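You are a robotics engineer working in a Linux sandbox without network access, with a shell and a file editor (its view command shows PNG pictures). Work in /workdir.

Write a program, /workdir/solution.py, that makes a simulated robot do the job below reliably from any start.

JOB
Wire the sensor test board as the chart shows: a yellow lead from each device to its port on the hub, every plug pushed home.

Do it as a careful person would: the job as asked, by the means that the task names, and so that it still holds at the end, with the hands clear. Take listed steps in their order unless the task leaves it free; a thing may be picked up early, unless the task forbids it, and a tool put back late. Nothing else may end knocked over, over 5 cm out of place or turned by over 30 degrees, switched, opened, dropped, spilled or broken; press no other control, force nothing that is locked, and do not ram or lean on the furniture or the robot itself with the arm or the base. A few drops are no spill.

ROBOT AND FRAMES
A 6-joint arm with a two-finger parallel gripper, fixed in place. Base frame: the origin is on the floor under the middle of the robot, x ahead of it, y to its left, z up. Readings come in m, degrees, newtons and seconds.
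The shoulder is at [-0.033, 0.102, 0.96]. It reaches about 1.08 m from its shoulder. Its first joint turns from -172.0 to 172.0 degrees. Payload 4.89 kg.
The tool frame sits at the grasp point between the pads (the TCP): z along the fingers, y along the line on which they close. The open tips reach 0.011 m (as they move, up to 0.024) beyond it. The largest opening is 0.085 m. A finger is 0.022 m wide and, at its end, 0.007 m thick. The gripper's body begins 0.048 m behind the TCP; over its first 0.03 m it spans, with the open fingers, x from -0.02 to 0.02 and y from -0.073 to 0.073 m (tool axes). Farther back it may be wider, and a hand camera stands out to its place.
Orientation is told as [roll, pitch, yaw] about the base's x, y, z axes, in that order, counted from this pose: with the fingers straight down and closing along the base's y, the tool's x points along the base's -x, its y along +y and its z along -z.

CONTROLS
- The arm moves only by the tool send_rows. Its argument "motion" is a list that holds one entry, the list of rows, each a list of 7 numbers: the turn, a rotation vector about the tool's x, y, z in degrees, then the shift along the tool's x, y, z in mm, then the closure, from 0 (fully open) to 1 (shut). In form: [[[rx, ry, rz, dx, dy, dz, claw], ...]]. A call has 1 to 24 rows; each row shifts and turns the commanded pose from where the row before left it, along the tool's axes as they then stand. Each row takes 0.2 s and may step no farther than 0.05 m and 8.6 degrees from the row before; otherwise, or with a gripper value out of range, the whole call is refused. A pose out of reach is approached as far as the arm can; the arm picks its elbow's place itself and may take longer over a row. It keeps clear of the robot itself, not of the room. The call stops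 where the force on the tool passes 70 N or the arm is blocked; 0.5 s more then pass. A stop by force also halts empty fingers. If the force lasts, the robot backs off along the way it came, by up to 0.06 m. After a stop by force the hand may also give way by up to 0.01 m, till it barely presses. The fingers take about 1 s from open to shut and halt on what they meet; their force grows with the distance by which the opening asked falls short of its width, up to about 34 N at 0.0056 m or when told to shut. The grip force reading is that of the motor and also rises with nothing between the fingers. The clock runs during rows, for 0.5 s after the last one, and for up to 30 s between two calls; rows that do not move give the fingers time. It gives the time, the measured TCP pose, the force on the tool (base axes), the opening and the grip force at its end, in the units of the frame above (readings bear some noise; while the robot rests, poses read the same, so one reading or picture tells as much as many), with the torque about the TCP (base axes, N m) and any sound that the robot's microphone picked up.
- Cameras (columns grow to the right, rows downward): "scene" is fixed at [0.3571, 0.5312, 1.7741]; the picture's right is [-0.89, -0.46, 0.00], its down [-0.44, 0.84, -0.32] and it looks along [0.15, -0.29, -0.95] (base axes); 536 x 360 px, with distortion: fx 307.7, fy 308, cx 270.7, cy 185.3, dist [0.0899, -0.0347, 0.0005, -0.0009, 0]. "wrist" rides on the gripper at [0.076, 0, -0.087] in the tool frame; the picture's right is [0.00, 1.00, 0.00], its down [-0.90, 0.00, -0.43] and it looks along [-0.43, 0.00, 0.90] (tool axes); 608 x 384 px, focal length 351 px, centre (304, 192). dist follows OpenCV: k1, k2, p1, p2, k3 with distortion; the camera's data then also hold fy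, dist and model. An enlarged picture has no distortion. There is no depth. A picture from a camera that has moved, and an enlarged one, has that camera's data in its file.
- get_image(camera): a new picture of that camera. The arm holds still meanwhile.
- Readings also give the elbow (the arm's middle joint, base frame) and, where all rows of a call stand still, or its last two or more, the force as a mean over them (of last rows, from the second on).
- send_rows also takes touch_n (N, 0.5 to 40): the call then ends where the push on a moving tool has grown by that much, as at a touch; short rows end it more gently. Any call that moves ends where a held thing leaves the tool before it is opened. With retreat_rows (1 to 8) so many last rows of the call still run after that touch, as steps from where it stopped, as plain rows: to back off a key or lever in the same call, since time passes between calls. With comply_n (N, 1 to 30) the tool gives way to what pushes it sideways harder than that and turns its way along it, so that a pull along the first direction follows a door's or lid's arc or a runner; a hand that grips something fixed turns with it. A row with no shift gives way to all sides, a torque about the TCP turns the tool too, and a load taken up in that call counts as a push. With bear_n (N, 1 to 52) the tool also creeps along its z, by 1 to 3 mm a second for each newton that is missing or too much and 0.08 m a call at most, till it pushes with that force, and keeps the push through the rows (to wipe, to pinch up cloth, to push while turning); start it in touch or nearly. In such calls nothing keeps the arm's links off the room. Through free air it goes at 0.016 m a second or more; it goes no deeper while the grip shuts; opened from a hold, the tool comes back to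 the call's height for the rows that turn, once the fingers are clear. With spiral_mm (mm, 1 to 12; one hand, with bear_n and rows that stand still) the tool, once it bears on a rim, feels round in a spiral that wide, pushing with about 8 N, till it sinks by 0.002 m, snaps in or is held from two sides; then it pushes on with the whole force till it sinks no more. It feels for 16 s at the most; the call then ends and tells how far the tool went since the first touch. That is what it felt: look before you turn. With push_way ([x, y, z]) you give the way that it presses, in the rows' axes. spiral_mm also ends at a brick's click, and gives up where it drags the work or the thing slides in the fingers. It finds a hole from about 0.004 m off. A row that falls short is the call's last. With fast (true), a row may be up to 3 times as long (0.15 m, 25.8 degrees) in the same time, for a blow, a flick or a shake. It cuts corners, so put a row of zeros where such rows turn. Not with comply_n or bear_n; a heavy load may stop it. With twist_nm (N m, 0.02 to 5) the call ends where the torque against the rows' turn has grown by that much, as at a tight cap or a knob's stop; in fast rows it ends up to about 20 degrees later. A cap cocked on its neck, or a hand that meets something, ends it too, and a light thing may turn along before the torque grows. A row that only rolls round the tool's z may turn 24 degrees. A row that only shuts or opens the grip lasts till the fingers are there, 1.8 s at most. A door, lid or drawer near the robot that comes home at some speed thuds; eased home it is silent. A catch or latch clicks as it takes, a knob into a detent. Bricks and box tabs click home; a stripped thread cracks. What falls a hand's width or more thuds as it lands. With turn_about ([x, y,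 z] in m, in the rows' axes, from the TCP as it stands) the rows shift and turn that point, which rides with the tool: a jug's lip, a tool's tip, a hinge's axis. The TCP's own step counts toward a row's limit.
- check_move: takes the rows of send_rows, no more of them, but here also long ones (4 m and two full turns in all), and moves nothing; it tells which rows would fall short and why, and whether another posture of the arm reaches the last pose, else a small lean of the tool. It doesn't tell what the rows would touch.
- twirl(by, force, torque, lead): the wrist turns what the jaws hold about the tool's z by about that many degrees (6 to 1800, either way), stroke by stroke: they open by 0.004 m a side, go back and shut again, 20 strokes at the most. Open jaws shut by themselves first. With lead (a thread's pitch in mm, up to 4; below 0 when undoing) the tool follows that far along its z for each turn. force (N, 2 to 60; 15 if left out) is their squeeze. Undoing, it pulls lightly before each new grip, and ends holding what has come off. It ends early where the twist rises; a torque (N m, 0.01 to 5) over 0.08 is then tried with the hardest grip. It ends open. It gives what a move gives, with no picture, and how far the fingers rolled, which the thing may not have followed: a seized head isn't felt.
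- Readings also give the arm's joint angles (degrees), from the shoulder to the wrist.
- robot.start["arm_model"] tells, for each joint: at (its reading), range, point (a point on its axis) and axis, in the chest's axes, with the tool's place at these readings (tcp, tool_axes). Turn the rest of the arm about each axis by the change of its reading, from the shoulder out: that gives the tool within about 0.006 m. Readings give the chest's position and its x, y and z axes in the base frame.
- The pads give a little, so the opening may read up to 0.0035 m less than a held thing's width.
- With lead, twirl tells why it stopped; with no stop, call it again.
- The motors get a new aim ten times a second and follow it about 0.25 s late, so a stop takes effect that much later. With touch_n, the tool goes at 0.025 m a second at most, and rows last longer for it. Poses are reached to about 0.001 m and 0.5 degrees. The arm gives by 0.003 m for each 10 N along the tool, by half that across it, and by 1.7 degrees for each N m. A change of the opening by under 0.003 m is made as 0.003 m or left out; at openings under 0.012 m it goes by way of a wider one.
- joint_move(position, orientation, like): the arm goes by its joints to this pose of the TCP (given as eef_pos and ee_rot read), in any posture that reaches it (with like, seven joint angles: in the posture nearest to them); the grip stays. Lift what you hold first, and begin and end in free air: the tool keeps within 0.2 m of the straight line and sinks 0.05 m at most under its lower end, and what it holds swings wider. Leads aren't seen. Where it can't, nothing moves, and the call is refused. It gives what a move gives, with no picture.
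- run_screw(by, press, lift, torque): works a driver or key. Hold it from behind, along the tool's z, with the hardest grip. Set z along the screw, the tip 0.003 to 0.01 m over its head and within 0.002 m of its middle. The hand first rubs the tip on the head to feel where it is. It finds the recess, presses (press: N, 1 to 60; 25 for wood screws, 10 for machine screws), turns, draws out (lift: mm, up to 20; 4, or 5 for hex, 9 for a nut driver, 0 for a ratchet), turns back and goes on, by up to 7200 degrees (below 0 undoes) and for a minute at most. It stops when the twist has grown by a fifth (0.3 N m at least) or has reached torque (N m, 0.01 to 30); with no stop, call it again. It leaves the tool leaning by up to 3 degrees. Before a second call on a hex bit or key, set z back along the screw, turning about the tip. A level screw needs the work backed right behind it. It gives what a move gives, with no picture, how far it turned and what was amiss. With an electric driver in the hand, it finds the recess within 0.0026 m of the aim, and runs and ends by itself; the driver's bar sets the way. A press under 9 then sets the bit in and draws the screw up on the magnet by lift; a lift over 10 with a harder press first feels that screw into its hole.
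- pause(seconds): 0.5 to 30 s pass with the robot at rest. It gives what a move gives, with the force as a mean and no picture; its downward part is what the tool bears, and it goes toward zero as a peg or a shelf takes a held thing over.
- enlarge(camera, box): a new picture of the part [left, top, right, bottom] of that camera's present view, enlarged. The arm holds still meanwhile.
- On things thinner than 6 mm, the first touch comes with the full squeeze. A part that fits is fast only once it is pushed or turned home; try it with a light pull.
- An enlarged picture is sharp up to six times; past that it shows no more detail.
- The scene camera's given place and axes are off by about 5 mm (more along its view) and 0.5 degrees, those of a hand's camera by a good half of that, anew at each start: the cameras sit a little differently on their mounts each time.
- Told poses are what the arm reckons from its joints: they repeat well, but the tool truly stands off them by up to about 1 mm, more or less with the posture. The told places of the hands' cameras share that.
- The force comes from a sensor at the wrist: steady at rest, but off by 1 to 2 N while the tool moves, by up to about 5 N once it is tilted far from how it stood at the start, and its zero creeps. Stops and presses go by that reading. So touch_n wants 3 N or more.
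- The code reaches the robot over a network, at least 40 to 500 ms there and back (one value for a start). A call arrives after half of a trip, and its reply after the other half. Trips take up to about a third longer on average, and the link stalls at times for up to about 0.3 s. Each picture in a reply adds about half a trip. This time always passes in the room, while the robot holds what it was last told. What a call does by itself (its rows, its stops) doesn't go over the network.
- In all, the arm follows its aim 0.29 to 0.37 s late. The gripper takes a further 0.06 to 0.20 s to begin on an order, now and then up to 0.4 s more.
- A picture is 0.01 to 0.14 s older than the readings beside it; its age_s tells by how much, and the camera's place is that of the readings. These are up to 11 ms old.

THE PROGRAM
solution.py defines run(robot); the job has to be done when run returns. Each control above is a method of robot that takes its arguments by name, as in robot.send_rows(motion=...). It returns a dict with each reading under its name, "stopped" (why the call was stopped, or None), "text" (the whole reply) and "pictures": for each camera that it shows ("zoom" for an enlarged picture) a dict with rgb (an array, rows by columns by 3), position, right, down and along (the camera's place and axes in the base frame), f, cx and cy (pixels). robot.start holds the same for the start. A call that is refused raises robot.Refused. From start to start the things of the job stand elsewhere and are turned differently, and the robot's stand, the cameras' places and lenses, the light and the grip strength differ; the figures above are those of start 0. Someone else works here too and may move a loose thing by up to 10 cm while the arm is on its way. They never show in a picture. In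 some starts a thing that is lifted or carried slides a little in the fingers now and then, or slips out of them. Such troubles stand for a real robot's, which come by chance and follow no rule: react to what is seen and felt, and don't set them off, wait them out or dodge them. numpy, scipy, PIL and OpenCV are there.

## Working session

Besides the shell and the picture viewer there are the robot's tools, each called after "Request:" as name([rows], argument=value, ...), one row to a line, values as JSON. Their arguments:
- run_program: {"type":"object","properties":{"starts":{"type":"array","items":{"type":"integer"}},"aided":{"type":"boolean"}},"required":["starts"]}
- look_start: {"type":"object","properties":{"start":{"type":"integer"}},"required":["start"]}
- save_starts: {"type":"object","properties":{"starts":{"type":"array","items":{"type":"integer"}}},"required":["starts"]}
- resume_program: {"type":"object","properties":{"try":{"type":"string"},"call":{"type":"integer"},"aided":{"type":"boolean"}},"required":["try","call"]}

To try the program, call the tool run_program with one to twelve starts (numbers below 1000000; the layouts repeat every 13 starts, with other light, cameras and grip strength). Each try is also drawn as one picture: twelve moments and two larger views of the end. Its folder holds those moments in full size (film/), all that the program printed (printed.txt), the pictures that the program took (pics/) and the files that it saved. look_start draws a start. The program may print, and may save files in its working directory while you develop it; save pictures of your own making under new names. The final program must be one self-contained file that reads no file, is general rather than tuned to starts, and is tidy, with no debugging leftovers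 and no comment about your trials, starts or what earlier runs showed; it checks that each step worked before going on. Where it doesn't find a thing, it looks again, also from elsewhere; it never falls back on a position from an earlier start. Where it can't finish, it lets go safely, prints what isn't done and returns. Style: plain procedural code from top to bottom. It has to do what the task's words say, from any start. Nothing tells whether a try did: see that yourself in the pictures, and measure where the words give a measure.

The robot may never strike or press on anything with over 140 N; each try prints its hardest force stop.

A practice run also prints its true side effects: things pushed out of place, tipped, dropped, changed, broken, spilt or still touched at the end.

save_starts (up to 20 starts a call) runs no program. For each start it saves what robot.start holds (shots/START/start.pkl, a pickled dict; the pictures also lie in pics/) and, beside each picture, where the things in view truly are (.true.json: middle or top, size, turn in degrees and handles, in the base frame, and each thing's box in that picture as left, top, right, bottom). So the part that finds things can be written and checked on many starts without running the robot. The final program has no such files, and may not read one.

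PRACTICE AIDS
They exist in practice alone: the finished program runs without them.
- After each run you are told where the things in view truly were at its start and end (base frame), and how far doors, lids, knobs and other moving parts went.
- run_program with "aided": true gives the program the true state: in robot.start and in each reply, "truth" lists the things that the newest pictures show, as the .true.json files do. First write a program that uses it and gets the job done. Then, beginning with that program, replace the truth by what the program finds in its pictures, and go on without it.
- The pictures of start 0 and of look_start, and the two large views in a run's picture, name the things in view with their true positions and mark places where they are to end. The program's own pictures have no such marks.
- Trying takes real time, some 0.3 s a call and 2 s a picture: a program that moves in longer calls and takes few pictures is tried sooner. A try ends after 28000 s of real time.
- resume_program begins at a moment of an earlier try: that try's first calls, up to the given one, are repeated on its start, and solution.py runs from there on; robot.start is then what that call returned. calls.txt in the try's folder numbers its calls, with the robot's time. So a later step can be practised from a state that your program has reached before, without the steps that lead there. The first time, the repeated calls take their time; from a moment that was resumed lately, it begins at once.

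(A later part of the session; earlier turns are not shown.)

View /workdir/v/m.png

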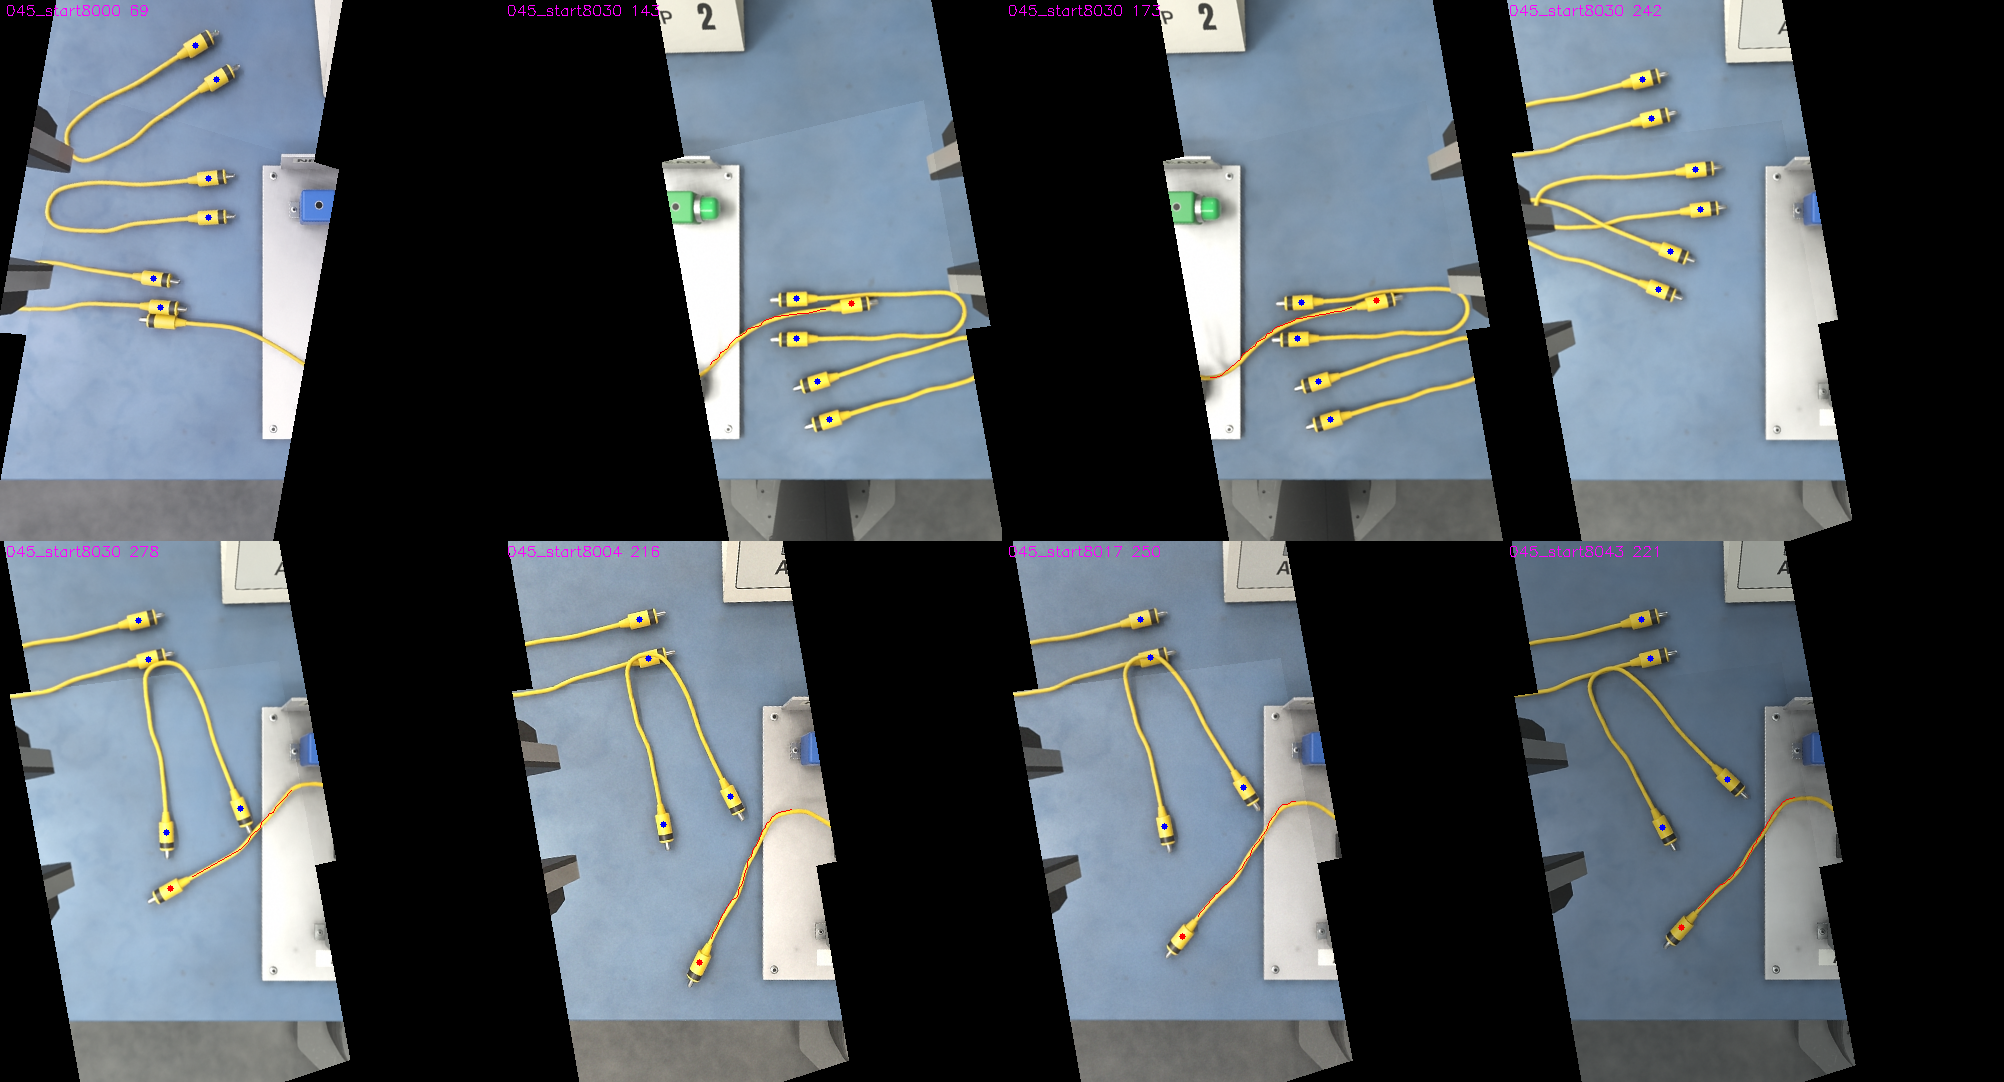

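Request:
run_program(starts=[8040,8053,8066,8056,8018,8031,8026,8015,8008,8010,8011,8012])

```text
start 8040: the program ran to its end; ended at 1553 s after 883 calls; force stops 0; side effects: none; picture: runs/046_start8040/film.png
truly, at the start (base frame, m): yellow lead middle [0.512, 0.56, 0.743]; yellow plug middle [0.464, 0.47, 0.747], turned -9.0 degrees; yellow plug middle [0.502, 0.459, 0.747], turned 151.0 degrees; yellow lead middle [0.59, 0.62, 0.744]; yellow plug middle [0.553, 0.517, 0.747], turned 162.0 degrees; yellow plug middle [0.59, 0.527, 0.747], turned -179.0 degrees; yellow lead middle [0.643, 0.613, 0.744]; yellow plug middle [0.646, 0.513, 0.747], turned 14.0 degrees; yellow plug middle [0.683, 0.518, 0.747], turned 15.0 degrees; yellow lead middle [0.773, 0.571, 0.743]; yellow plug middle [0.729, 0.48, 0.747], turned -8.0 degrees; yellow plug middle [0.767, 0.47, 0.747], turned 157.0 degrees; yellow lead middle [0.527, -0.163, 0.743]; yellow plug middle [0.516, -0.061, 0.747], turned 3.0 degrees; yellow plug middle [0.556, -0.065, 0.747], turned 161.0 degrees; yellow lead middle [0.637, -0.132, 0.743]
truly, at the end (base frame, m): yellow lead middle [0.648, 0.245, 0.819]; yellow plug middle [0.645, 0.165, 0.792], turned -131.0 degrees; yellow plug middle [0.577, 0.276, 0.792], turned -99.0 degrees; yellow lead middle [0.575, 0.224, 0.831]; yellow plug middle [0.533, 0.276, 0.793], turned -106.0 degrees; yellow plug middle [0.645, 0.254, 0.792], turned 17.0 degrees; yellow lead middle [0.653, 0.247, 0.835]; yellow plug middle [0.645, 0.344, 0.792], turned 55.0 degrees; yellow plug middle [0.577, 0.188, 0.792], turned -134.0 degrees; yellow lead middle [0.497, 0.299, 0.813]; yellow plug middle [0.533, 0.232, 0.792], turned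 -126.0 degrees; yellow plug middle [0.465, 0.32, 0.792], turned 176.0 degrees; yellow lead middle [0.488, 0.134, 0.812]; yellow plug middle [0.533, 0.144, 0.792], turned -80.0 degrees; yellow plug middle [0.465, 0.21, 0.792], turned -81.0 degrees; yellow lead middle [0.554, 0.099, 0.822]
solution.py:1415: RuntimeWarning: invalid value encountered in cast
  log("check", S.seated, np.round(np.array(shares, float) * 9).astype(int).tolist())

start 8053: the program ran to its end; ended at 1100 s after 551 calls; force stops 0; side effects: none; picture: runs/046_start8053/film.png
truly, at the start (base frame, m): yellow lead middle [0.512, 0.56, 0.743]; yellow plug middle [0.464, 0.47, 0.747], turned -9.0 degrees; yellow plug middle [0.502, 0.459, 0.747], turned 151.0 degrees; yellow lead middle [0.59, 0.62, 0.744]; yellow plug middle [0.553, 0.517, 0.747], turned 162.0 degrees; yellow plug middle [0.59, 0.527, 0.747], turned -179.0 degrees; yellow lead middle [0.643, 0.613, 0.744]; yellow plug middle [0.646, 0.513, 0.747], turned 14.0 degrees; yellow plug middle [0.683, 0.518, 0.747], turned 15.0 degrees; yellow lead middle [0.773, 0.571, 0.743]; yellow plug middle [0.729, 0.48, 0.747], turned -8.0 degrees; yellow plug middle [0.767, 0.47, 0.747], turned 157.0 degrees; yellow lead middle [0.527, -0.163, 0.743]; yellow plug middle [0.516, -0.061, 0.747], turned 3.0 degrees; yellow plug middle [0.556, -0.065, 0.747], turned 161.0 degrees; yellow lead middle [0.637, -0.132, 0.743]
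truly, at the end (base frame, m): yellow lead middle [0.649, 0.245, 0.819]; yellow plug middle [0.645, 0.165, 0.792], turned -129.0 degrees; yellow plug middle [0.577, 0.276, 0.792], turned -101.0 degrees; yellow lead middle [0.595, 0.312, 0.836]; yellow plug middle [0.533, 0.276, 0.792], turned -106.0 degrees; yellow plug middle [0.645, 0.255, 0.792], turned 20.0 degrees; yellow lead middle [0.585, 0.28, 0.842]; yellow plug middle [0.577, 0.188, 0.792], turned 139.0 degrees; yellow plug middle [0.645, 0.345, 0.792], turned -61.0 degrees; yellow lead middle [0.502, 0.293, 0.799]; yellow plug middle [0.533, 0.232, 0.792], turned -127.0 degrees; yellow plug middle [0.465, 0.32, 0.792], turned -174.0 degrees; yellow lead middle [0.51, 0.13, 0.828]; yellow plug middle [0.533, 0.144, 0.792], turned -78.0 degrees; yellow plug middle [0.465, 0.21, 0.792], turned -80.0 degrees; yellow lead middle [0.555, 0.097, 0.827]

start 8066: the program ran to its end; ended at 1396 s after 627 calls; force stops 0; side effects: none; picture: runs/046_start8066/film.png
truly, at the start (base frame, m): yellow lead middle [0.512, 0.56, 0.743]; yellow plug middle [0.464, 0.47, 0.747], turned -9.0 degrees; yellow plug middle [0.502, 0.459, 0.747], turned 151.0 degrees; yellow lead middle [0.59, 0.62, 0.744]; yellow plug middle [0.553, 0.517, 0.747], turned 162.0 degrees; yellow plug middle [0.59, 0.527, 0.747], turned -179.0 degrees; yellow lead middle [0.643, 0.613, 0.744]; yellow plug middle [0.646, 0.513, 0.747], turned 14.0 degrees; yellow plug middle [0.683, 0.518, 0.747], turned 15.0 degrees; yellow lead middle [0.773, 0.571, 0.743]; yellow plug middle [0.729, 0.48, 0.747], turned -8.0 degrees; yellow plug middle [0.767, 0.47, 0.747], turned 157.0 degrees; yellow lead middle [0.527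, -0.163, 0.743]; yellow plug middle [0.516, -0.061, 0.747], turned 3.0 degrees; yellow plug middle [0.556, -0.065, 0.747], turned 161.0 degrees; yellow lead middle [0.637, -0.132, 0.743]
truly, at the end (base frame, m): yellow lead middle [0.65, 0.245, 0.821]; yellow plug middle [0.645, 0.166, 0.792], turned -131.0 degrees; yellow plug middle [0.577, 0.276, 0.792], turned -101.0 degrees; yellow lead middle [0.607, 0.309, 0.808]; yellow plug middle [0.533, 0.276, 0.792], turned -105.0 degrees; yellow plug middle [0.645, 0.255, 0.792], turned -33.0 degrees; yellow lead middle [0.582, 0.28, 0.838]; yellow plug middle [0.577, 0.188, 0.792], turned 137.0 degrees; yellow plug middle [0.645, 0.345, 0.792], turned -79.0 degrees; yellow lead middle [0.511, 0.302, 0.805]; yellow plug middle [0.533, 0.232, 0.792], turned -130.0 degrees; yellow plug middle [0.465, 0.32, 0.792], turned -159.0 degrees; yellow lead middle [0.512, 0.131, 0.825]; yellow plug middle [0.533, 0.144, 0.792], turned -80.0 degrees; yellow plug middle [0.465, 0.21, 0.792], turned -80.0 degrees; yellow lead middle [0.554, 0.098, 0.824]
CLAMP: the plug is no longer where it was seen

start 8056: the program ran to its end; ended at 1462 s after 643 calls; force stops 0; side effects: none; picture: runs/046_start8056/film.png
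truly, at the start (base frame, m): yellow lead middle [0.456, 0.632, 0.743]; yellow plug middle [0.475, 0.532, 0.747], turned 29.0 degrees; yellow plug middle [0.512, 0.547, 0.747], turned -167.0 degrees; yellow lead middle [0.619, 0.64, 0.744]; yellow plug middle [0.565, 0.553, 0.747], turned 23.0 degrees; yellow plug middle [0.603, 0.54, 0.747], turned -113.0 degrees; yellow lead middle [0.656, 0.612, 0.744]; yellow plug middle [0.646, 0.51, 0.747], turned -175.0 degrees; yellow plug middle [0.686, 0.515, 0.747], turned -175.0 degrees; yellow lead middle [0.734, 0.661, 0.743]; yellow plug middle [0.738, 0.559, 0.747], turned 20.0 degrees; yellow plug middle [0.777, 0.568, 0.747], turned -175.0 degrees; yellow lead middle [0.481, -0.106, 0.743]; yellow plug middle [0.434, -0.016, 0.747], turned 25.0 degrees; yellow plug middle [0.472, -0.004, 0.747], turned 72.0 degrees; yellow lead middle [0.538, -0.083, 0.743]
truly, at the end (base frame, m): yellow lead middle [0.65, 0.283, 0.835]; yellow plug middle [0.645, 0.215, 0.792], turned -113.0 degrees; yellow plug middle [0.577, 0.326, 0.792], turned -80.0 degrees; yellow lead middle [0.572, 0.33, 0.812]; yellow plug middle [0.577, 0.238, 0.792], turned -49.0 degrees; yellow plug middle [0.645, 0.395, 0.792], turned 130.0 degrees; yellow lead middle [0.597, 0.356, 0.818]; yellow plug middle [0.645, 0.305, 0.792], turned -49.0 degrees; yellow plug middle [0.533, 0.326, 0.792], turned -105.0 degrees; yellow lead middle [0.514, 0.354, 0.806]; yellow plug middle [0.533, 0.282, 0.792], turned -119.0 degrees; yellow plug middle [0.465, 0.37, 0.792], turned -140.0 degrees; yellow lead middle [0.557, 0.189, 0.823]; yellow plug middle [0.464, 0.15, 0.792], turned 81.0 degrees; yellow plug middle [0.577, 0.283, 0.792], turned -99.0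 degrees; yellow lead middle [0.613, 0.189, 0.819]

start 8018: the program ran to its end; ended at 1325 s after 759 calls; force stops 0; side effects: none; picture: runs/046_start8018/film.png
truly, at the start (base frame, m): yellow lead middle [0.447, 0.63, 0.743]; yellow plug middle [0.462, 0.53, 0.747], turned 28.0 degrees; yellow plug middle [0.499, 0.543, 0.747], turned -168.0 degrees; yellow lead middle [0.639, 0.656, 0.743]; yellow plug middle [0.594, 0.564, 0.747], turned -8.0 degrees; yellow plug middle [0.632, 0.554, 0.747], turned 156.0 degrees; yellow lead middle [0.783, 0.503, 0.743]; yellow plug middle [0.811, 0.405, 0.747], turned 38.0 degrees; yellow plug middle [0.847, 0.424, 0.747], turned -166.0 degrees; yellow lead middle [0.756, 0.635, 0.743]; yellow plug middle [0.781, 0.536, 0.747], turned 32.0 degrees; yellow plug middle [0.819, 0.555, 0.747], turned -164.0 degrees; yellow lead middle [0.559, -0.129, 0.743]; yellow plug middle [0.538, -0.029, 0.747], turned 9.0 degrees; yellow plug middle [0.578, -0.029, 0.747], turned 167.0 degrees; yellow lead middle [0.661, -0.072, 0.743]
truly, at the end (base frame, m): yellow lead middle [0.619, 0.271, 0.804]; yellow plug middle [0.694, 0.216, 0.792], turned -112.0 degrees; yellow plug middle [0.627, 0.326, 0.792], turned -69.0 degrees; yellow lead middle [0.64, 0.342, 0.796]; yellow plug middle [0.583, 0.326, 0.792], turned -110.0 degrees; yellow plug middle [0.695, 0.305, 0.792], turned 98.0 degrees; yellow lead middle [0.681, 0.322, 0.82]; yellow plug middle [0.695, 0.395, 0.792], turned 67.0 degrees; yellow plug middle [0.627, 0.238, 0.792], turned -81.0 degrees; yellow lead middle [0.554, 0.342, 0.8]; yellow plug middle [0.583, 0.282, 0.792], turned -136.0 degrees; yellow plug middle [0.516, 0.37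, 0.792], turned -166.0 degrees; yellow lead middle [0.536, 0.176, 0.813]; yellow plug middle [0.515, 0.26, 0.792], turned 2.0 degrees; yellow plug middle [0.583, 0.194, 0.792], turned -68.0 degrees; yellow lead middle [0.647, 0.217, 0.825]
solution.py:1415: RuntimeWarning: invalid value encountered in cast
  log("check", S.seated, np.round(np.array(shares, float) * 9).astype(int).tolist())

start 8031: the program ran to its end; ended at 1041 s after 531 calls; force stops 0; side effects: none; picture: runs/046_start8031/film.png
truly, at the start (base frame, m): yellow lead middle [0.447, 0.63, 0.743]; yellow plug middle [0.462, 0.53, 0.747], turned 28.0 degrees; yellow plug middle [0.499, 0.543, 0.747], turned -168.0 degrees; yellow lead middle [0.639, 0.656, 0.743]; yellow plug middle [0.594, 0.564, 0.747], turned -8.0 degrees; yellow plug middle [0.632, 0.554, 0.747], turned 156.0 degrees; yellow lead middle [0.783, 0.503, 0.743]; yellow plug middle [0.811, 0.405, 0.747], turned 38.0 degrees; yellow plug middle [0.847, 0.424, 0.747], turned -166.0 degrees; yellow lead middle [0.756, 0.635, 0.743]; yellow plug middle [0.781, 0.536, 0.747], turned 32.0 degrees; yellow plug middle [0.819, 0.555, 0.747], turned -164.0 degrees; yellow lead middle [0.559, -0.129, 0.743]; yellow plug middle [0.538, -0.029, 0.747], turned 9.0 degrees; yellow plug middle [0.578, -0.029, 0.747], turned 167.0 degrees; yellow lead middle [0.661, -0.072, 0.743]
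truly, at the end (base frame, m): yellow lead middle [0.62, 0.275, 0.819]; yellow plug middle [0.695, 0.215, 0.793], turned -114.0 degrees; yellow plug middle [0.627, 0.326, 0.792], turned -72.0 degrees; yellow lead middle [0.639, 0.351, 0.804]; yellow plug middle [0.583, 0.326, 0.792], turned -107.0 degrees; yellow plug middle [0.695, 0.305, 0.792], turned 97.0 degrees; yellow lead middle [0.697, 0.301, 0.817]; yellow plug middle [0.696, 0.395, 0.792], turned 67.0 degrees; yellow plug middle [0.627, 0.238, 0.792], turned -45.0 degrees; yellow lead middle [0.58, 0.351, 0.865]; yellow plug middle [0.583, 0.282, 0.792], turned -136.0 degrees; yellow plug middle [0.515, 0.37, 0.792], turned -70.0 degrees; yellow lead middle [0.536, 0.177, 0.812]; yellow plug middle [0.515, 0.26, 0.792], turned 1.0 degrees; yellow plug middle [0.583, 0.194, 0.792], turned -70.0 degrees; yellow lead middle [0.606, 0.148, 0.825]

start 8026: the program ran to its end; ended at 1002 s after 536 calls; force stops 0; side effects: none; picture: runs/046_start8026/film.png
truly, at the start (base frame, m): yellow lead middle [0.529, 0.626, 0.743]; yellow plug middle [0.493, 0.531, 0.747], turned -2.0 degrees; yellow plug middle [0.533, 0.525, 0.747], turned 162.0 degrees; yellow lead middle [0.617, 0.649, 0.743]; yellow plug middle [0.597, 0.546, 0.747], turned 21.0 degrees; yellow plug middle [0.626, 0.554, 0.747], turned 26.0 degrees; yellow lead middle [0.7, 0.598, 0.743]; yellow plug middle [0.688, 0.498, 0.747], turned 84.0 degrees; yellow plug middle [0.727, 0.499, 0.747], turned 158.0 degrees; yellow lead middle [0.792, 0.586, 0.743]; yellow plug middle [0.827, 0.491, 0.747], turned 38.0 degrees; yellow plug middle [0.861, 0.512, 0.747], turned -158.0 degrees; yellow lead middle [0.625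, -0.099, 0.744]; yellow plug middle [0.553, -0.028, 0.747], turned 36.0 degrees; yellow plug middle [0.585, -0.004, 0.747], turned -1.0 degrees; yellow lead middle [0.653, -0.081, 0.744]
truly, at the end (base frame, m): yellow lead middle [0.68, 0.282, 0.836]; yellow plug middle [0.627, 0.326, 0.792], turned -79.0 degrees; yellow plug middle [0.695, 0.215, 0.792], turned -18.0 degrees; yellow lead middle [0.634, 0.364, 0.824]; yellow plug middle [0.583, 0.326, 0.792], turned -55.0 degrees; yellow plug middle [0.695, 0.305, 0.792], turned 3.0 degrees; yellow lead middle [0.628, 0.332, 0.823]; yellow plug middle [0.627, 0.238, 0.792], turned -40.0 degrees; yellow plug middle [0.695, 0.395, 0.792], turned 147.0 degrees; yellow lead middle [0.563, 0.353, 0.803]; yellow plug middle [0.583, 0.282, 0.792], turned -117.0 degrees; yellow plug middle [0.516, 0.37, 0.792], turned -152.0 degrees; yellow lead middle [0.549, 0.185, 0.811]; yellow plug middle [0.583, 0.194, 0.792], turned -80.0 degrees; yellow plug middle [0.515, 0.26, 0.792], turned -73.0 degrees; yellow lead middle [0.604, 0.19, 0.809]

start 8015: the program ran to its end; ended at 1262 s after 589 calls; force stops 0; side effects: none; picture: runs/046_start8015/film.png
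truly, at the start (base frame, m): yellow lead middle [0.453, 0.705, 0.743]; yellow plug middle [0.421, 0.609, 0.747], turned -1.0 degrees; yellow plug middle [0.46, 0.604, 0.747], turned 163.0 degrees; yellow lead middle [0.581, 0.694, 0.745]; yellow plug middle [0.52, 0.611, 0.747], turned 154.0 degrees; yellow plug middle [0.557, 0.596, 0.747], turned 162.0 degrees; yellow lead middle [0.608, 0.643, 0.743]; yellow plug middle [0.6, 0.542, 0.747], turned 16.0 degrees; yellow plug middle [0.639, 0.546, 0.747], turned 176.0 degrees; yellow lead middle [0.741, 0.687, 0.743]; yellow plug middle [0.687, 0.601, 0.747], turned -14.0 degrees; yellow plug middle [0.725, 0.587, 0.747], turned 150.0 degrees; yellow lead middle [0.437, -0.04, 0.743]; yellow plug middle [0.426, 0.062, 0.747], turned 3.0 degrees; yellow plug middle [0.466, 0.058, 0.747], turned 161.0 degrees; yellow lead middle [0.592, -0.082, 0.743]
truly, at the end (base frame, m): yellow lead middle [0.597, 0.346, 0.837]; yellow plug middle [0.528, 0.376, 0.793], turned -76.0 degrees; yellow plug middle [0.595, 0.265, 0.792], turned -41.0 degrees; yellow lead middle [0.523, 0.377, 0.813]; yellow plug middle [0.527, 0.288, 0.792], turned -47.0 degrees; yellow plug middle [0.595, 0.444, 0.792], turned 161.0 degrees; yellow lead middle [0.547, 0.407, 0.818]; yellow plug middle [0.595, 0.355, 0.792], turned -72.0 degrees; yellow plug middle [0.483, 0.376, 0.792], turned -62.0 degrees; yellow lead middle [0.463, 0.402, 0.806]; yellow plug middle [0.483, 0.332, 0.792], turned -126.0 degrees; yellow plug middle [0.416, 0.419, 0.792], turned -156.0 degrees; yellow lead middle [0.549, 0.244, 0.804]; yellow plug middle [0.595, 0.175, 0.792], turned 174.0 degrees; yellow plug middle [0.483, 0.288, 0.792], turned -129.0 degrees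; yellow lead middle [0.466, 0.229, 0.85]

start 8008: the program ran to its end; ended at 1019 s after 568 calls; force stops 0; side effects: none; picture: runs/046_start8008/film.png
truly, at the start (base frame, m): yellow lead middle [0.498, 0.583, 0.743]; yellow plug middle [0.48, 0.483, 0.747], turned 8.0 degrees; yellow plug middle [0.52, 0.483, 0.747], turned 172.0 degrees; yellow lead middle [0.587, 0.556, 0.743]; yellow plug middle [0.556, 0.459, 0.747], turned 0.0 degrees; yellow plug middle [0.596, 0.454, 0.747], turned 165.0 degrees; yellow lead middle [0.689, 0.566, 0.743]; yellow plug middle [0.644, 0.475, 0.747], turned -9.0 degrees; yellow plug middle [0.682, 0.465, 0.747], turned 156.0 degrees; yellow lead middle [0.813, 0.547, 0.743]; yellow plug middle [0.767, 0.456, 0.747], turned -9.0 degrees; yellow plug middle [0.805, 0.446, 0.747], turned 155.0 degrees; yellow lead middle [0.517, -0.128, 0.743]; yellow plug middle [0.517, -0.026, 0.747], turned -3.0 degrees; yellow plug middle [0.556, -0.033, 0.747], turned 155.0 degrees; yellow lead middle [0.604, -0.138, 0.743]
truly, at the end (base frame, m): yellow lead middle [0.652, 0.24, 0.826]; yellow plug middle [0.645, 0.165, 0.792], turned -88.0 degrees; yellow plug middle [0.577, 0.276, 0.792], turned -92.0 degrees; yellow lead middle [0.573, 0.223, 0.817]; yellow plug middle [0.533, 0.275, 0.792], turned -112.0 degrees; yellow plug middle [0.645, 0.255, 0.792], turned 26.0 degrees; yellow lead middle [0.578, 0.284, 0.826]; yellow plug middle [0.577, 0.188, 0.792], turned -118.0 degrees; yellow plug middle [0.645, 0.345, 0.792], turned 106.0 degrees; yellow lead middle [0.515, 0.301, 0.811]; yellow plug middle [0.533, 0.232, 0.792], turned -128.0 degrees; yellow plug middle [0.465, 0.32, 0.792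], turned -163.0 degrees; yellow lead middle [0.489, 0.132, 0.81]; yellow plug middle [0.533, 0.144, 0.792], turned -79.0 degrees; yellow plug middle [0.465, 0.21, 0.792], turned -81.0 degrees; yellow lead middle [0.555, 0.1, 0.825]

start 8010: the program ran to its end; ended at 1331 s after 578 calls; force stops 0; side effects: none; picture: runs/046_start8010/film.png
truly, at the start (base frame, m): yellow lead middle [0.496, 0.655, 0.743]; yellow plug middle [0.494, 0.554, 0.747], turned 17.0 degrees; yellow plug middle [0.533, 0.561, 0.747], turned -179.0 degrees; yellow lead middle [0.611, 0.664, 0.743]; yellow plug middle [0.599, 0.563, 0.747], turned 11.0 degrees; yellow plug middle [0.639, 0.567, 0.747], turned 176.0 degrees; yellow lead middle [0.678, 0.658, 0.743]; yellow plug middle [0.68, 0.556, 0.747], turned 19.0 degrees; yellow plug middle [0.719, 0.565, 0.747], turned -177.0 degrees; yellow lead middle [0.771, 0.649, 0.743]; yellow plug middle [0.754, 0.549, 0.747], turned 8.0 degrees; yellow plug middle [0.794, 0.55, 0.747], turned 173.0 degrees; yellow lead middle [0.494, -0.042, 0.743]; yellow plug middle [0.525, 0.055, 0.747], turned -21.0 degrees; yellow plug middle [0.561, 0.036, 0.747], turned 137.0 degrees; yellow lead middle [0.639, -0.025, 0.743]
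truly, at the end (base frame, m): yellow lead middle [0.623, 0.326, 0.809]; yellow plug middle [0.583, 0.376, 0.792], turned -96.0 degrees; yellow plug middle [0.695, 0.355, 0.792], turned 13.0 degrees; yellow lead middle [0.692, 0.345, 0.833]; yellow plug middle [0.627, 0.376, 0.792], turned -62.0 degrees; yellow plug middle [0.695, 0.265, 0.792], turned -49.0 degrees; yellow lead middle [0.649, 0.377, 0.812]; yellow plug middle [0.627, 0.288, 0.792], turned -115.0 degrees; yellow plug middle [0.695, 0.445, 0.792], turned 126.0 degrees; yellow lead middle [0.566, 0.403, 0.806]; yellow plug middle [0.583, 0.332, 0.792], turned -125.0 degrees; yellow plug middle [0.515, 0.42, 0.792], turned -133.0 degrees; yellow lead middle [0.536, 0.227, 0.811]; yellow plug middle [0.515, 0.31, 0.793], turned 0.0 degrees; yellow plug middle [0.583, 0.244, 0.792], turned -71.0 degrees; yellow lead middle [0.605, 0.198, 0.825]

start 8011: the program ran to its end; ended at 1057 s after 559 calls; force stops 0; side effects: none; picture: runs/046_start8011/film.png
truly, at the start (base frame, m): yellow lead middle [0.513, 0.546, 0.743]; yellow plug middle [0.545, 0.45, 0.747], turned 36.0 degrees; yellow plug middle [0.58, 0.469, 0.747], turned -160.0 degrees; yellow lead middle [0.653, 0.593, 0.743]; yellow plug middle [0.657, 0.491, 0.747], turned 20.0 degrees; yellow plug middle [0.696, 0.5, 0.747], turned -176.0 degrees; yellow lead middle [0.76, 0.541, 0.743]; yellow plug middle [0.743, 0.44, 0.747], turned 8.0 degrees; yellow plug middle [0.783, 0.441, 0.747], turned 173.0 degrees; yellow lead middle [0.877, 0.563, 0.743]; yellow plug middle [0.88, 0.461, 0.747], turned 20.0 degrees; yellow plug middle [0.919, 0.47, 0.747], turned -176.0 degrees; yellow lead middle [0.649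, -0.154, 0.743]; yellow plug middle [0.624, -0.055, 0.747], turned 12.0 degrees; yellow plug middle [0.664, -0.053, 0.747], turned 169.0 degrees; yellow lead middle [0.709, -0.16, 0.743]
truly, at the end (base frame, m): yellow lead middle [0.7, 0.306, 0.819]; yellow plug middle [0.745, 0.255, 0.792], turned -70.0 degrees; yellow plug middle [0.633, 0.276, 0.792], turned -115.0 degrees; yellow lead middle [0.737, 0.238, 0.829]; yellow plug middle [0.678, 0.276, 0.793], turned -79.0 degrees; yellow plug middle [0.745, 0.165, 0.792], turned -19.0 degrees; yellow lead middle [0.671, 0.278, 0.815]; yellow plug middle [0.677, 0.188, 0.792], turned -40.0 degrees; yellow plug middle [0.745, 0.345, 0.792], turned 132.0 degrees; yellow lead middle [0.603, 0.295, 0.799]; yellow plug middle [0.633, 0.232, 0.792], turned -125.0 degrees; yellow plug middle [0.565, 0.32, 0.792], turned -169.0 degrees; yellow lead middle [0.639, 0.207, 0.818]; yellow plug middle [0.633, 0.144, 0.794], turned -84.0 degrees; yellow plug middle [0.566, 0.21, 0.793], turned 163.0 degrees; yellow lead middle [0.668, 0.109, 0.803]

start 8012: the program ran to its end; ended at 1043 s after 550 calls; force stops 0; side effects: none; picture: runs/046_start8012/film.png
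truly, at the start (base frame, m): yellow lead middle [0.362, 0.682, 0.743]; yellow plug middle [0.39, 0.585, 0.747], turned 34.0 degrees; yellow plug middle [0.426, 0.603, 0.747], turned -162.0 degrees; yellow lead middle [0.508, 0.677, 0.743]; yellow plug middle [0.506, 0.575, 0.747], turned 17.0 degrees; yellow plug middle [0.545, 0.582, 0.747], turned -179.0 degrees; yellow lead middle [0.653, 0.686, 0.743]; yellow plug middle [0.601, 0.598, 0.747], turned -14.0 degrees; yellow plug middle [0.638, 0.585, 0.747], turned 149.0 degrees; yellow lead middle [0.718, 0.692, 0.743]; yellow plug middle [0.7, 0.592, 0.747], turned 9.0 degrees; yellow plug middle [0.74, 0.593, 0.747], turned 174.0 degrees; yellow lead middle [0.43, -0.062, 0.743]; yellow plug middle [0.435, 0.04, 0.747], turned -6.0 degrees; yellow plug middle [0.474, 0.03, 0.747], turned 152.0 degrees; yellow lead middle [0.601, -0.052, 0.743]
truly, at the end (base frame, m): yellow lead middle [0.534, 0.307, 0.81]; yellow plug middle [0.595, 0.265, 0.792], turned -113.0 degrees; yellow plug middle [0.527, 0.376, 0.792], turned -80.0 degrees; yellow lead middle [0.541, 0.415, 0.824]; yellow plug middle [0.483, 0.376, 0.792], turned -103.0 degrees; yellow plug middle [0.595, 0.355, 0.792], turned 35.0 degrees; yellow lead middle [0.519, 0.383, 0.82]; yellow plug middle [0.527, 0.288, 0.792], turned -49.0 degrees; yellow plug middle [0.595, 0.445, 0.792], turned 119.0 degrees; yellow lead middle [0.461, 0.402, 0.806]; yellow plug middle [0.483, 0.332, 0.792], turned -111.0 degrees; yellow plug middle [0.415, 0.42, 0.792], turned -151.0 degrees; yellow lead middle [0.561, 0.239, 0.817]; yellow plug middle [0.595, 0.175, 0.792], turned 178.0 degrees; yellow plug middle [0.483, 0.288, 0.792], turned -82.0 degrees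; yellow lead middle [0.471, 0.28, 0.819]
```

```bash
cd /workdir && ls && wc -l src/*.py && cat runs/046_start8011/log.txt | head -150
```

```text
__pycache__
amb.py
audit.py
build.py
ck.py
dbg.py
endpics.py
final_035.py
harness.py
height.py
hold.py
kept.py
lib.py
mont.py
off.py
pics
probe_cross.py
probe_lift.py
pt.py
runs
sb.sh
scans
scans.log
scans.py
shots
showcross.py
showscans.py
sm.py
solution.py
src
src_v1
src_v2
src_v3
src_v4
src_v5
src_v6
start0
t.py
t1.py
t10.py
t11.py
t12.py
t13.py
t14.py
t15.py
t16.py
t17.py
t18.py
t19.py
t2.py
t20.py
t3.py
t30.py
t4.py
t5.py
t6.py
t7.py
t8.py
t9.py
tr.py
tri.py
unused.py
v
where.py
   84 src/a_base.py
   47 src/b_move.py
  148 src/b_plan.py
  251 src/c_see.py
  156 src/d_plug.py
  200 src/e_plan.py
  414 src/f_grip.py
  193 src/g_job.py
   61 src/z_drop.py
   94 src/z_heights.py
   42 src/z_main.py
    9 src/z_probe.py
   25 src/z_test1.py
   22 src/z_test2.py
   23 src/z_test3.py
   40 src/zz_debug.py
 1809 total
[30] chart 0.82 [0.938 0.169 0.86 ] -2 [0.11 0.07 0.07 0.12 0.1  0.02 0.07 0.05]
[30] board [0.656 0.21  0.779] 0 {'BELT': 1, 'CLAMP': 2, 'NEST A': 3, 'NEST B': 5, 'AIR': 6, 'READY': 7, 'GATE': 8}
[36] side -1 [(16, -28, 0.95), (9, -26, 0.95), (1, -25, 0.95), (-3, -25, 0.95), (5, -25, 0.95), (12, -28, 0.94)]
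[36] ===== BELT
[45] side 1.0 [(23, 24, 0.95), (27, 25, 0.95), (13, 22, 0.94), (9, 22, 0.94), (4, 28, 0.9), (1, 27, 0.89), (-10, 23, 0.86), (-7, 25, 0.86)]
[45] landing [-0.038  0.309 -0.031]
[53] found [(-7, 25, -3, -61, 0, 0.96), (4, 28, -3, -77, 0, 0.95), (1, 27, -3, -76, 0, 0.95)]
[53] grip slant 35 [104.  55.   0.] [ 0.006  0.267 -0.031] [ 0.23 -0.97  0.  ]
[57] recheck (0.95, array([-0.1,  0. ,  0. ]))
[59] recheck (0.94, array([0.2, 0.1, 0. ]))
[62] closed 0.0141 41.8 [0.6, 0.5, 1.1]
[77] insert 1 0.07 [100. -35.   0.]
[78] hold [0.3 0.  0. ] [-0.93  0.55  0.91]
[80] hole 0.96 [0.2 0.  0. ]
[84] touch 1 [-1.4  0.   5.4] 
[87] stroke 22 4.7 snap
[87] pushed [-1.1 -0.1  0.7] snap
[101] side 1.0 [(23, 24, 0.95), (27, 25, 0.95), (9, 22, 0.94), (13, 22, 0.94), (-10, 23, 0.87), (-7, 29, 0.85), (-7, 25, 0.75)]
[113] found [(-10, 23, -3, -60, 0, 0.94), (13, 22, -3, -87, 0, 0.91), (-7, 29, -3, 106, 7, 0.9), (-7, 25, -3, -54, 0, 0.81)]
[122] found [(-10, 23, -3, -60, 0, 0.95), (-7, 29, -3, 106, 0, 0.93), (-7, 25, -3, -54, 0, 0.83)]
[122] grip slant 90 [-74.   0.   0.] [-0.068  0.289 -0.031] [-0.28  0.96 -0.  ]
[128] recheck (0.87, array([ 0.2, -0.2,  0. ]))
[130] recheck (0.84, array([-0. ,  0.1,  0. ]))
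[136] closed 0.0141 42.4 [0.0, -0.1, -0.1]
[138] PUT DOWN [-0.056  0.308 -0.031] [-0.31  0.95  0.  ]
[160] found [(-7, 23, -3, -62, 0, 0.96), (-6, 31, -3, 105, 0, 0.95), (-10, 23, -3, -56, 0, 0.95)]
[160] grip slant 35 [-82.  55.  -9.] [-0.056  0.309 -0.031] [-0.25  0.97 -0.  ]
[165] recheck (0.88, array([-0.2, -0.2,  0. ]))
[167] recheck (0.87, array([0.1, 0.1, 0. ]))
[170] closed 0.0141 41.7 [-2.6, -2.5, 0.1]
[172] insert BELT 0.2 [110. -35.   0.]
[180] hold [ 0.6 -0.6  0. ] [-0.92  0.57  0.89]
[182] hole 0.71 [-0.4  0.6  0. ]
[186] touch 1 [-0.7  0.1  5.4] 
[188] stroke 22 4.9 snap
[188] pushed [-0.8 -0.1  0.5] snap
[199] ===== GATE
[208] side -1.0 [(16, -28, 0.95), (9, -26, 0.95), (1, -25, 0.95), (5, -25, 0.95), (-3, -25, 0.95), (12, -28, 0.94)]
[208] landing [-0.083 -0.309 -0.031]
[215] found [(5, -25, -3, 83, 0, 0.95), (1, -25, -3, 93, 0, 0.95), (-3, -25, -3, 93, 0, 0.95)]
[215] grip slant 35 [-87.  55.   0.] [-0.032 -0.251 -0.031] [-0.06  1.   -0.  ]
[219] recheck (0.91, array([-0.2,  0.1,  0. ]))
[221] recheck (0.91, array([-0.1, -0.3,  0. ]))
[224] closed 0.0141 41.0 [-2.6, -2.5, -0.5]
[239] insert 8 0.16 [-80. -35.  -0.]
[241] hold [1.5 0.  2. ] [-1.04  0.68  0.44]
[243] hole 0.96 [-0.2  0.   0. ]
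[247] touch 1 [-0.9 -0.   5. ] 
[249] stroke 22 5.0 snap
[249] pushed [-1.2  0.2 -0. ] snap
[264] side -1.0 [(9, -26, 0.95), (5, -25, 0.95), (12, -28, 0.95), (16, -28, 0.94), (-5, -31, 0.93)]
[274] found [(-5, -31, -3, -127, 0, 0.94), (9, -26, -3, 81, 0, 0.93), (5, -25, -3, 82, 0, 0.93)]
[280] found [(-5, -31, -3, -127, 0, 0.95)]
[280] grip slant 35 [53. 55. -0.] [-0.052 -0.313 -0.031] [-0.61 -0.8  -0.  ]
[285] recheck (0.93, array([ 1.6, -1.1,  0. ]))
[286] recheck (0.91, array([-0.4,  0.4,  0. ]))
[290] closed 0.0141 41.7 [1.4, -0.9, 1.9]
[291] insert GATE 0.05 [-40. -35.   0.]
[299] hold [0.9 0.  0. ] [-0.96  0.65  0.64]
[301] hole 0.93 [ 0.2 -0.2  0. ]
[305] touch 1 [-1.4  0.4  5.4] 
[308] stroke 22 4.9 snap
[308] pushed [-1.4  0.2  0.5] snap
[319] ===== NEST B
[324] side 1.0 [(9, 22, 0.95), (23, 24, 0.95), (27, 25, 0.95), (13, 22, 0.94), (-7, 23, 0.87), (-10, 23, 0.87)]
[324] landing [-0.048  0.315 -0.031]
[332] found [(-10, 23, -3, -56, 0, 0.95), (-7, 23, -3, -61, 0, 0.95)]
[332] grip slant 30 [127.  60.  10.] [-0.07   0.229 -0.031] [ 0.48 -0.88 -0.  ]
[335] recheck (0.93, array([ 0.2, -0.1,  0. ]))
[337] recheck (0.93, array([-0.3,  0. ,  0. ]))
[340] closed 0.0141 42.3 [0.4, 0.3, 2.1]
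[357] insert 5 0.43 [ 70. -30.  -0.]
[359] hold [ 0.9 -0.6  2. ] [-0.9   0.55  0.89]
[361] hole 0.94 [0.  0.4 0. ]
[364] touch 1 [-0.8 -0.7  5.8] 
[367] stroke 22 5.4 snap
[367] pushed [-0.8 -1.   0.4] snap
[377] STOPPED stopped in row 7: the force on the tool changed by as much as was aske [-0.9, 0.1, -2.6]
[377] NOTE hooked [-0.036  0.031  0.114] [-0.9, 0.1, -2.6] [0.32, -0.26, -0.09] [ 0.1  -0.19 -0.09]
[385] NOTE ducked [-0.3  -0.95  0.  ] 
[392] side 1.0 [(23, 24, 0.95), (13, 22, 0.95), (9, 22, 0.94), (27, 25, 0.94), (-8, 30, 0.87)]
[403] found [(-8, 30, -3, 125, 0, 0.93), (13, 22, -3, -87, 0, 0.91)]
[409] found [(-8, 30, -3, 125, 0, 0.92)]
[409] grip slant 35 [-55.  55.   0.] [-0.082  0.296 -0.031] [-0.57  0.82 -0.  ]
[413] recheck (0.9, array([0.3, 0.1, 0. ]))
[415] recheck (0.9, array([-0.2, -0.2,  0. ]))
[418] closed 0.0141 42.3 [-1.8, -3.2, 0.0]
[420] insert NEST B 0.45 [150. -35.   0.]
[428] hold [0.3 0.6 2. ] [-0.93  0.5   0.67]
[430] hole 0.92 [-0.8  0.2  0. ]
[434] touch 1 [-0.2 -0.4  5.8] 
[437] stroke 22 4.8 snap
[437] pushed [-0.1 -0.8  1. ] snap
[448] ===== READY
[457] side -1.0 [(9, -26, 0.95), (16, -28, 0.95), (12, -28, 0.95), (5, -25, 0.95)]
[457] landing [-0.013 -0.272 -0.031]
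[464] found [(12, -28, -3, 88, 0, 0.96), (5, -25, -3, 83, 0, 0.95), (9, -26, -3, 83, 0, 0.95)]
[464] grip slant 30 [-97.  60.   0.] [ 0.047 -0.255 -0.031] [ 0.12  0.99 -0.  ]
[468] recheck (0.9, array([-0.3, -0.2,  0. ]))
[470] recheck (0.9, array([0.3, 0.4, 0. ]))
[474] closed 0.0141 41.7 [-3.1, -2.7, -0.8]
[488] insert READY 0.3 [-120.  -30.    0.]
[490] hold [ 1.2 -0.6  2. ] [-0.96  0.79  0.4 ]
[492] hole 0.66 [-0.8 -0.8  0. ]
[496] touch 1 [-0.9  0.3  4.7] 
[498] stroke 22 4.4 snap
[498] pushed [-0.5  0.4  0.3] snap
[505] regrip 0.0141 [-0.1, 0.4, 0.6]
[506] HEARD pop
[506] pulled pop 
[506] insert 7 0.34 [-80.   0.   0.]
[509] hold [ 0.4 -1.  -2.9] [-0.47  0.74  0.19]
[511] hole 0.96 [-0.2 -0.2  0. ]
[516] touch 1 [-0.6 -0.2  3.6] 
[518] stroke 22 4.3 snap
[518] pushed [-0.7 -0.2 -0.7] snap
[532] side -1.0 [(16, -28, 0.95), (8, -24, 0.95), (12, -28, 0.95)]
[543] found [(12, -28, -3, 88, 0, 0.94), (8, -24, -3, -52, 0, 0.94), (16, -28, -3, 88, 0, 0.93)]
[549] found [(8, -24, -3, -52, 0, 0.96)]
[549] grip slant 45 [123.  45.  -7.] [ 0.083 -0.239 -0.031] [ 0.61 -0.79 -0.  ]
[553] recheck (0.94, array([-0.1, -0.3,  0. ]))
[555] recheck (0.94, array([0.3, 0.2, 0. ]))
[558] closed 0.0141 41.5 [-0.2, 0.9, 1.1]
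[559] insert READY 0.3 [130. -45.  -0.]
[564] hold [1.2 0.  0. ] [-0.93  0.6   0.76]
[566] hole 0.7 [-0.6  0.6  0. ]
[570] touch 1 [-0.5 -0.5  5.9] 
[572] stroke 22 5.2 snap
[572] pushed [-0.5 -0.8  0.7] snap
[584] ===== CLAMP
[592] side -1.0 [(16, -28, 0.95), (12, -28, 0.94)]
[592] landing [-0.004 -0.227 -0.031]
[598] found [(16, -28, -3, 87, 0, 0.96), (12, -28, -3, 88, 0, 0.95)]
[598] grip slant 35 [-92.  55.   0.] [ 0.12  -0.278 -0.031] [ 0.04  1.   -0.  ]
[603] recheck (0.92, array([0.2, 0. , 0. ]))
[605] recheck (0.92, array([-0.3, -0. ,  0. ]))
[608] closed 0.0141 41.6 [-3.0, -2.6, -0.5]
[625] insert CLAMP 0.15 [-20. -35.   0.]
[626] hold [0.3 0.  0. ] [-0.88  0.63  0.74]
[629] hole 0.84 [0.2 0.  0. ]
[633] touch 1 [-1.2 -0.3  5.1] 
[635] stroke 22 4.5 snap
[635] pushed [-1.7 -0.   0.6] snap
[642] regrip 0.0141 [-1.0, -1.7, 0.7]
[644] HEARD pop
[644] pulled pop 
[644] insert 2 0.36 [-100.    0.    0.]
[648] hold [-0.8  0.   0.7] [-0.57  0.58  0.17]
[650] hole 0.94 [-0.2  0.   0. ]
[654] touch 1 [-1.  -0.6  4.9] 
```

```bash
cd /workdir && cat build.py && cat unused.py && cat endpics.py
```

```text
import sys,glob,re
main=sys.argv[1]
parts=sorted(glob.glob('/workdir/src/[a-y]_*.py'))
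s=''.join(open(p).read() for p in parts)+open('/workdir/src/'+main).read()
if 'final' in sys.argv:
    s=''.join(l for l in s.splitlines(True) if not re.match(r'\s*(log|log_truth|keep|dump|snap)\(',l)).rstrip()+'\n'
else:
    s+=open('/workdir/src/zz_debug.py').read()
open('/workdir/solution.py','w').write(s)
import ast,sys,builtins
src=open('solution.py').read(); t=ast.parse(src)
top={}
for n in t.body:
    if isinstance(n,(ast.FunctionDef,ast.ClassDef)): top[n.name]=n.lineno
    elif isinstance(n,ast.Assign):
        for x in ast.walk(n):
            if isinstance(x,ast.Name) and isinstance(x.ctx,ast.Store): top[x.id]=n.lineno
    elif isinstance(n,(ast.Import,ast.ImportFrom)):
        for a in n.names: top[(a.asname or a.name).split('.')[0]]=n.lineno
loads={x.id for x in ast.walk(t) if isinstance(x,ast.Name) and isinstance(x.ctx,ast.Load)}
print('unused top',[k for k in top if k not in loads])
for f in t.body:
    if isinstance(f,ast.FunctionDef):
        st={x.id for x in ast.walk(f) if isinstance(x,ast.Name) and isinstance(x.ctx,ast.Store)}
        args={a.arg for g in ast.walk(f) if isinstance(g,(ast.FunctionDef,ast.Lambda)) for a in g.args.args+([g.args.kwarg] if g.args.kwarg else [])}
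        inner={g.name for g in ast.walk(f) if isinstance(g,ast.FunctionDef)}
        exc={g.name for g in ast.walk(f) if isinstance(g,ast.ExceptHandler)}
        ld={x.id for x in ast.walk(f) if isinstance(x,ast.Name) and isinstance(x.ctx,ast.Load)}
        un=(st|args)-ld-{'_'}
        if un: print('unused',f.name,un)
        und=ld-st-args-inner-exc-set(top)-set(dir(builtins))
        if und: print('undefined',f.name,und)
        sh=(st|args)&set(top)
        if sh: print('shadows',f.name,sh)
sw={x.attr for x in ast.walk(t) if isinstance(x,ast.Attribute) and isinstance(x.value,ast.Name) and x.value.id=='S' and isinstance(x.ctx,ast.Store)}
sr={x.attr for x in ast.walk(t) if isinstance(x,ast.Attribute) and isinstance(x.value,ast.Name) and x.value.id=='S' and isinstance(x.ctx,ast.Load)}
print('S write only',sw-sr,'S read only',sr-sw)
print('long lines',[(i+1,len(l)) for i,l in enumerate(src.splitlines()) if len(l)>120])
import sys,glob
from PIL import Image, ImageDraw
run=sys.argv[1]; starts=sys.argv[2:]
W=Image.new('RGB',(608*3,384*len(starts)))
for r,s in enumerate(starts):
    fs=sorted(glob.glob(f'runs/{run}_start{s}/pics/*_zoom.png'),key=lambda f:int(f.split('/')[-1].split('_')[0]))[-3:]
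    for c,f in enumerate(fs):
        i=Image.open(f).convert('RGB').resize((608,384)); ImageDraw.Draw(i).text((3,3),s,fill=(255,0,255)); W.paste(i,(608*c,384*r))
W.save(f'v/end_{starts[0]}.png')
```

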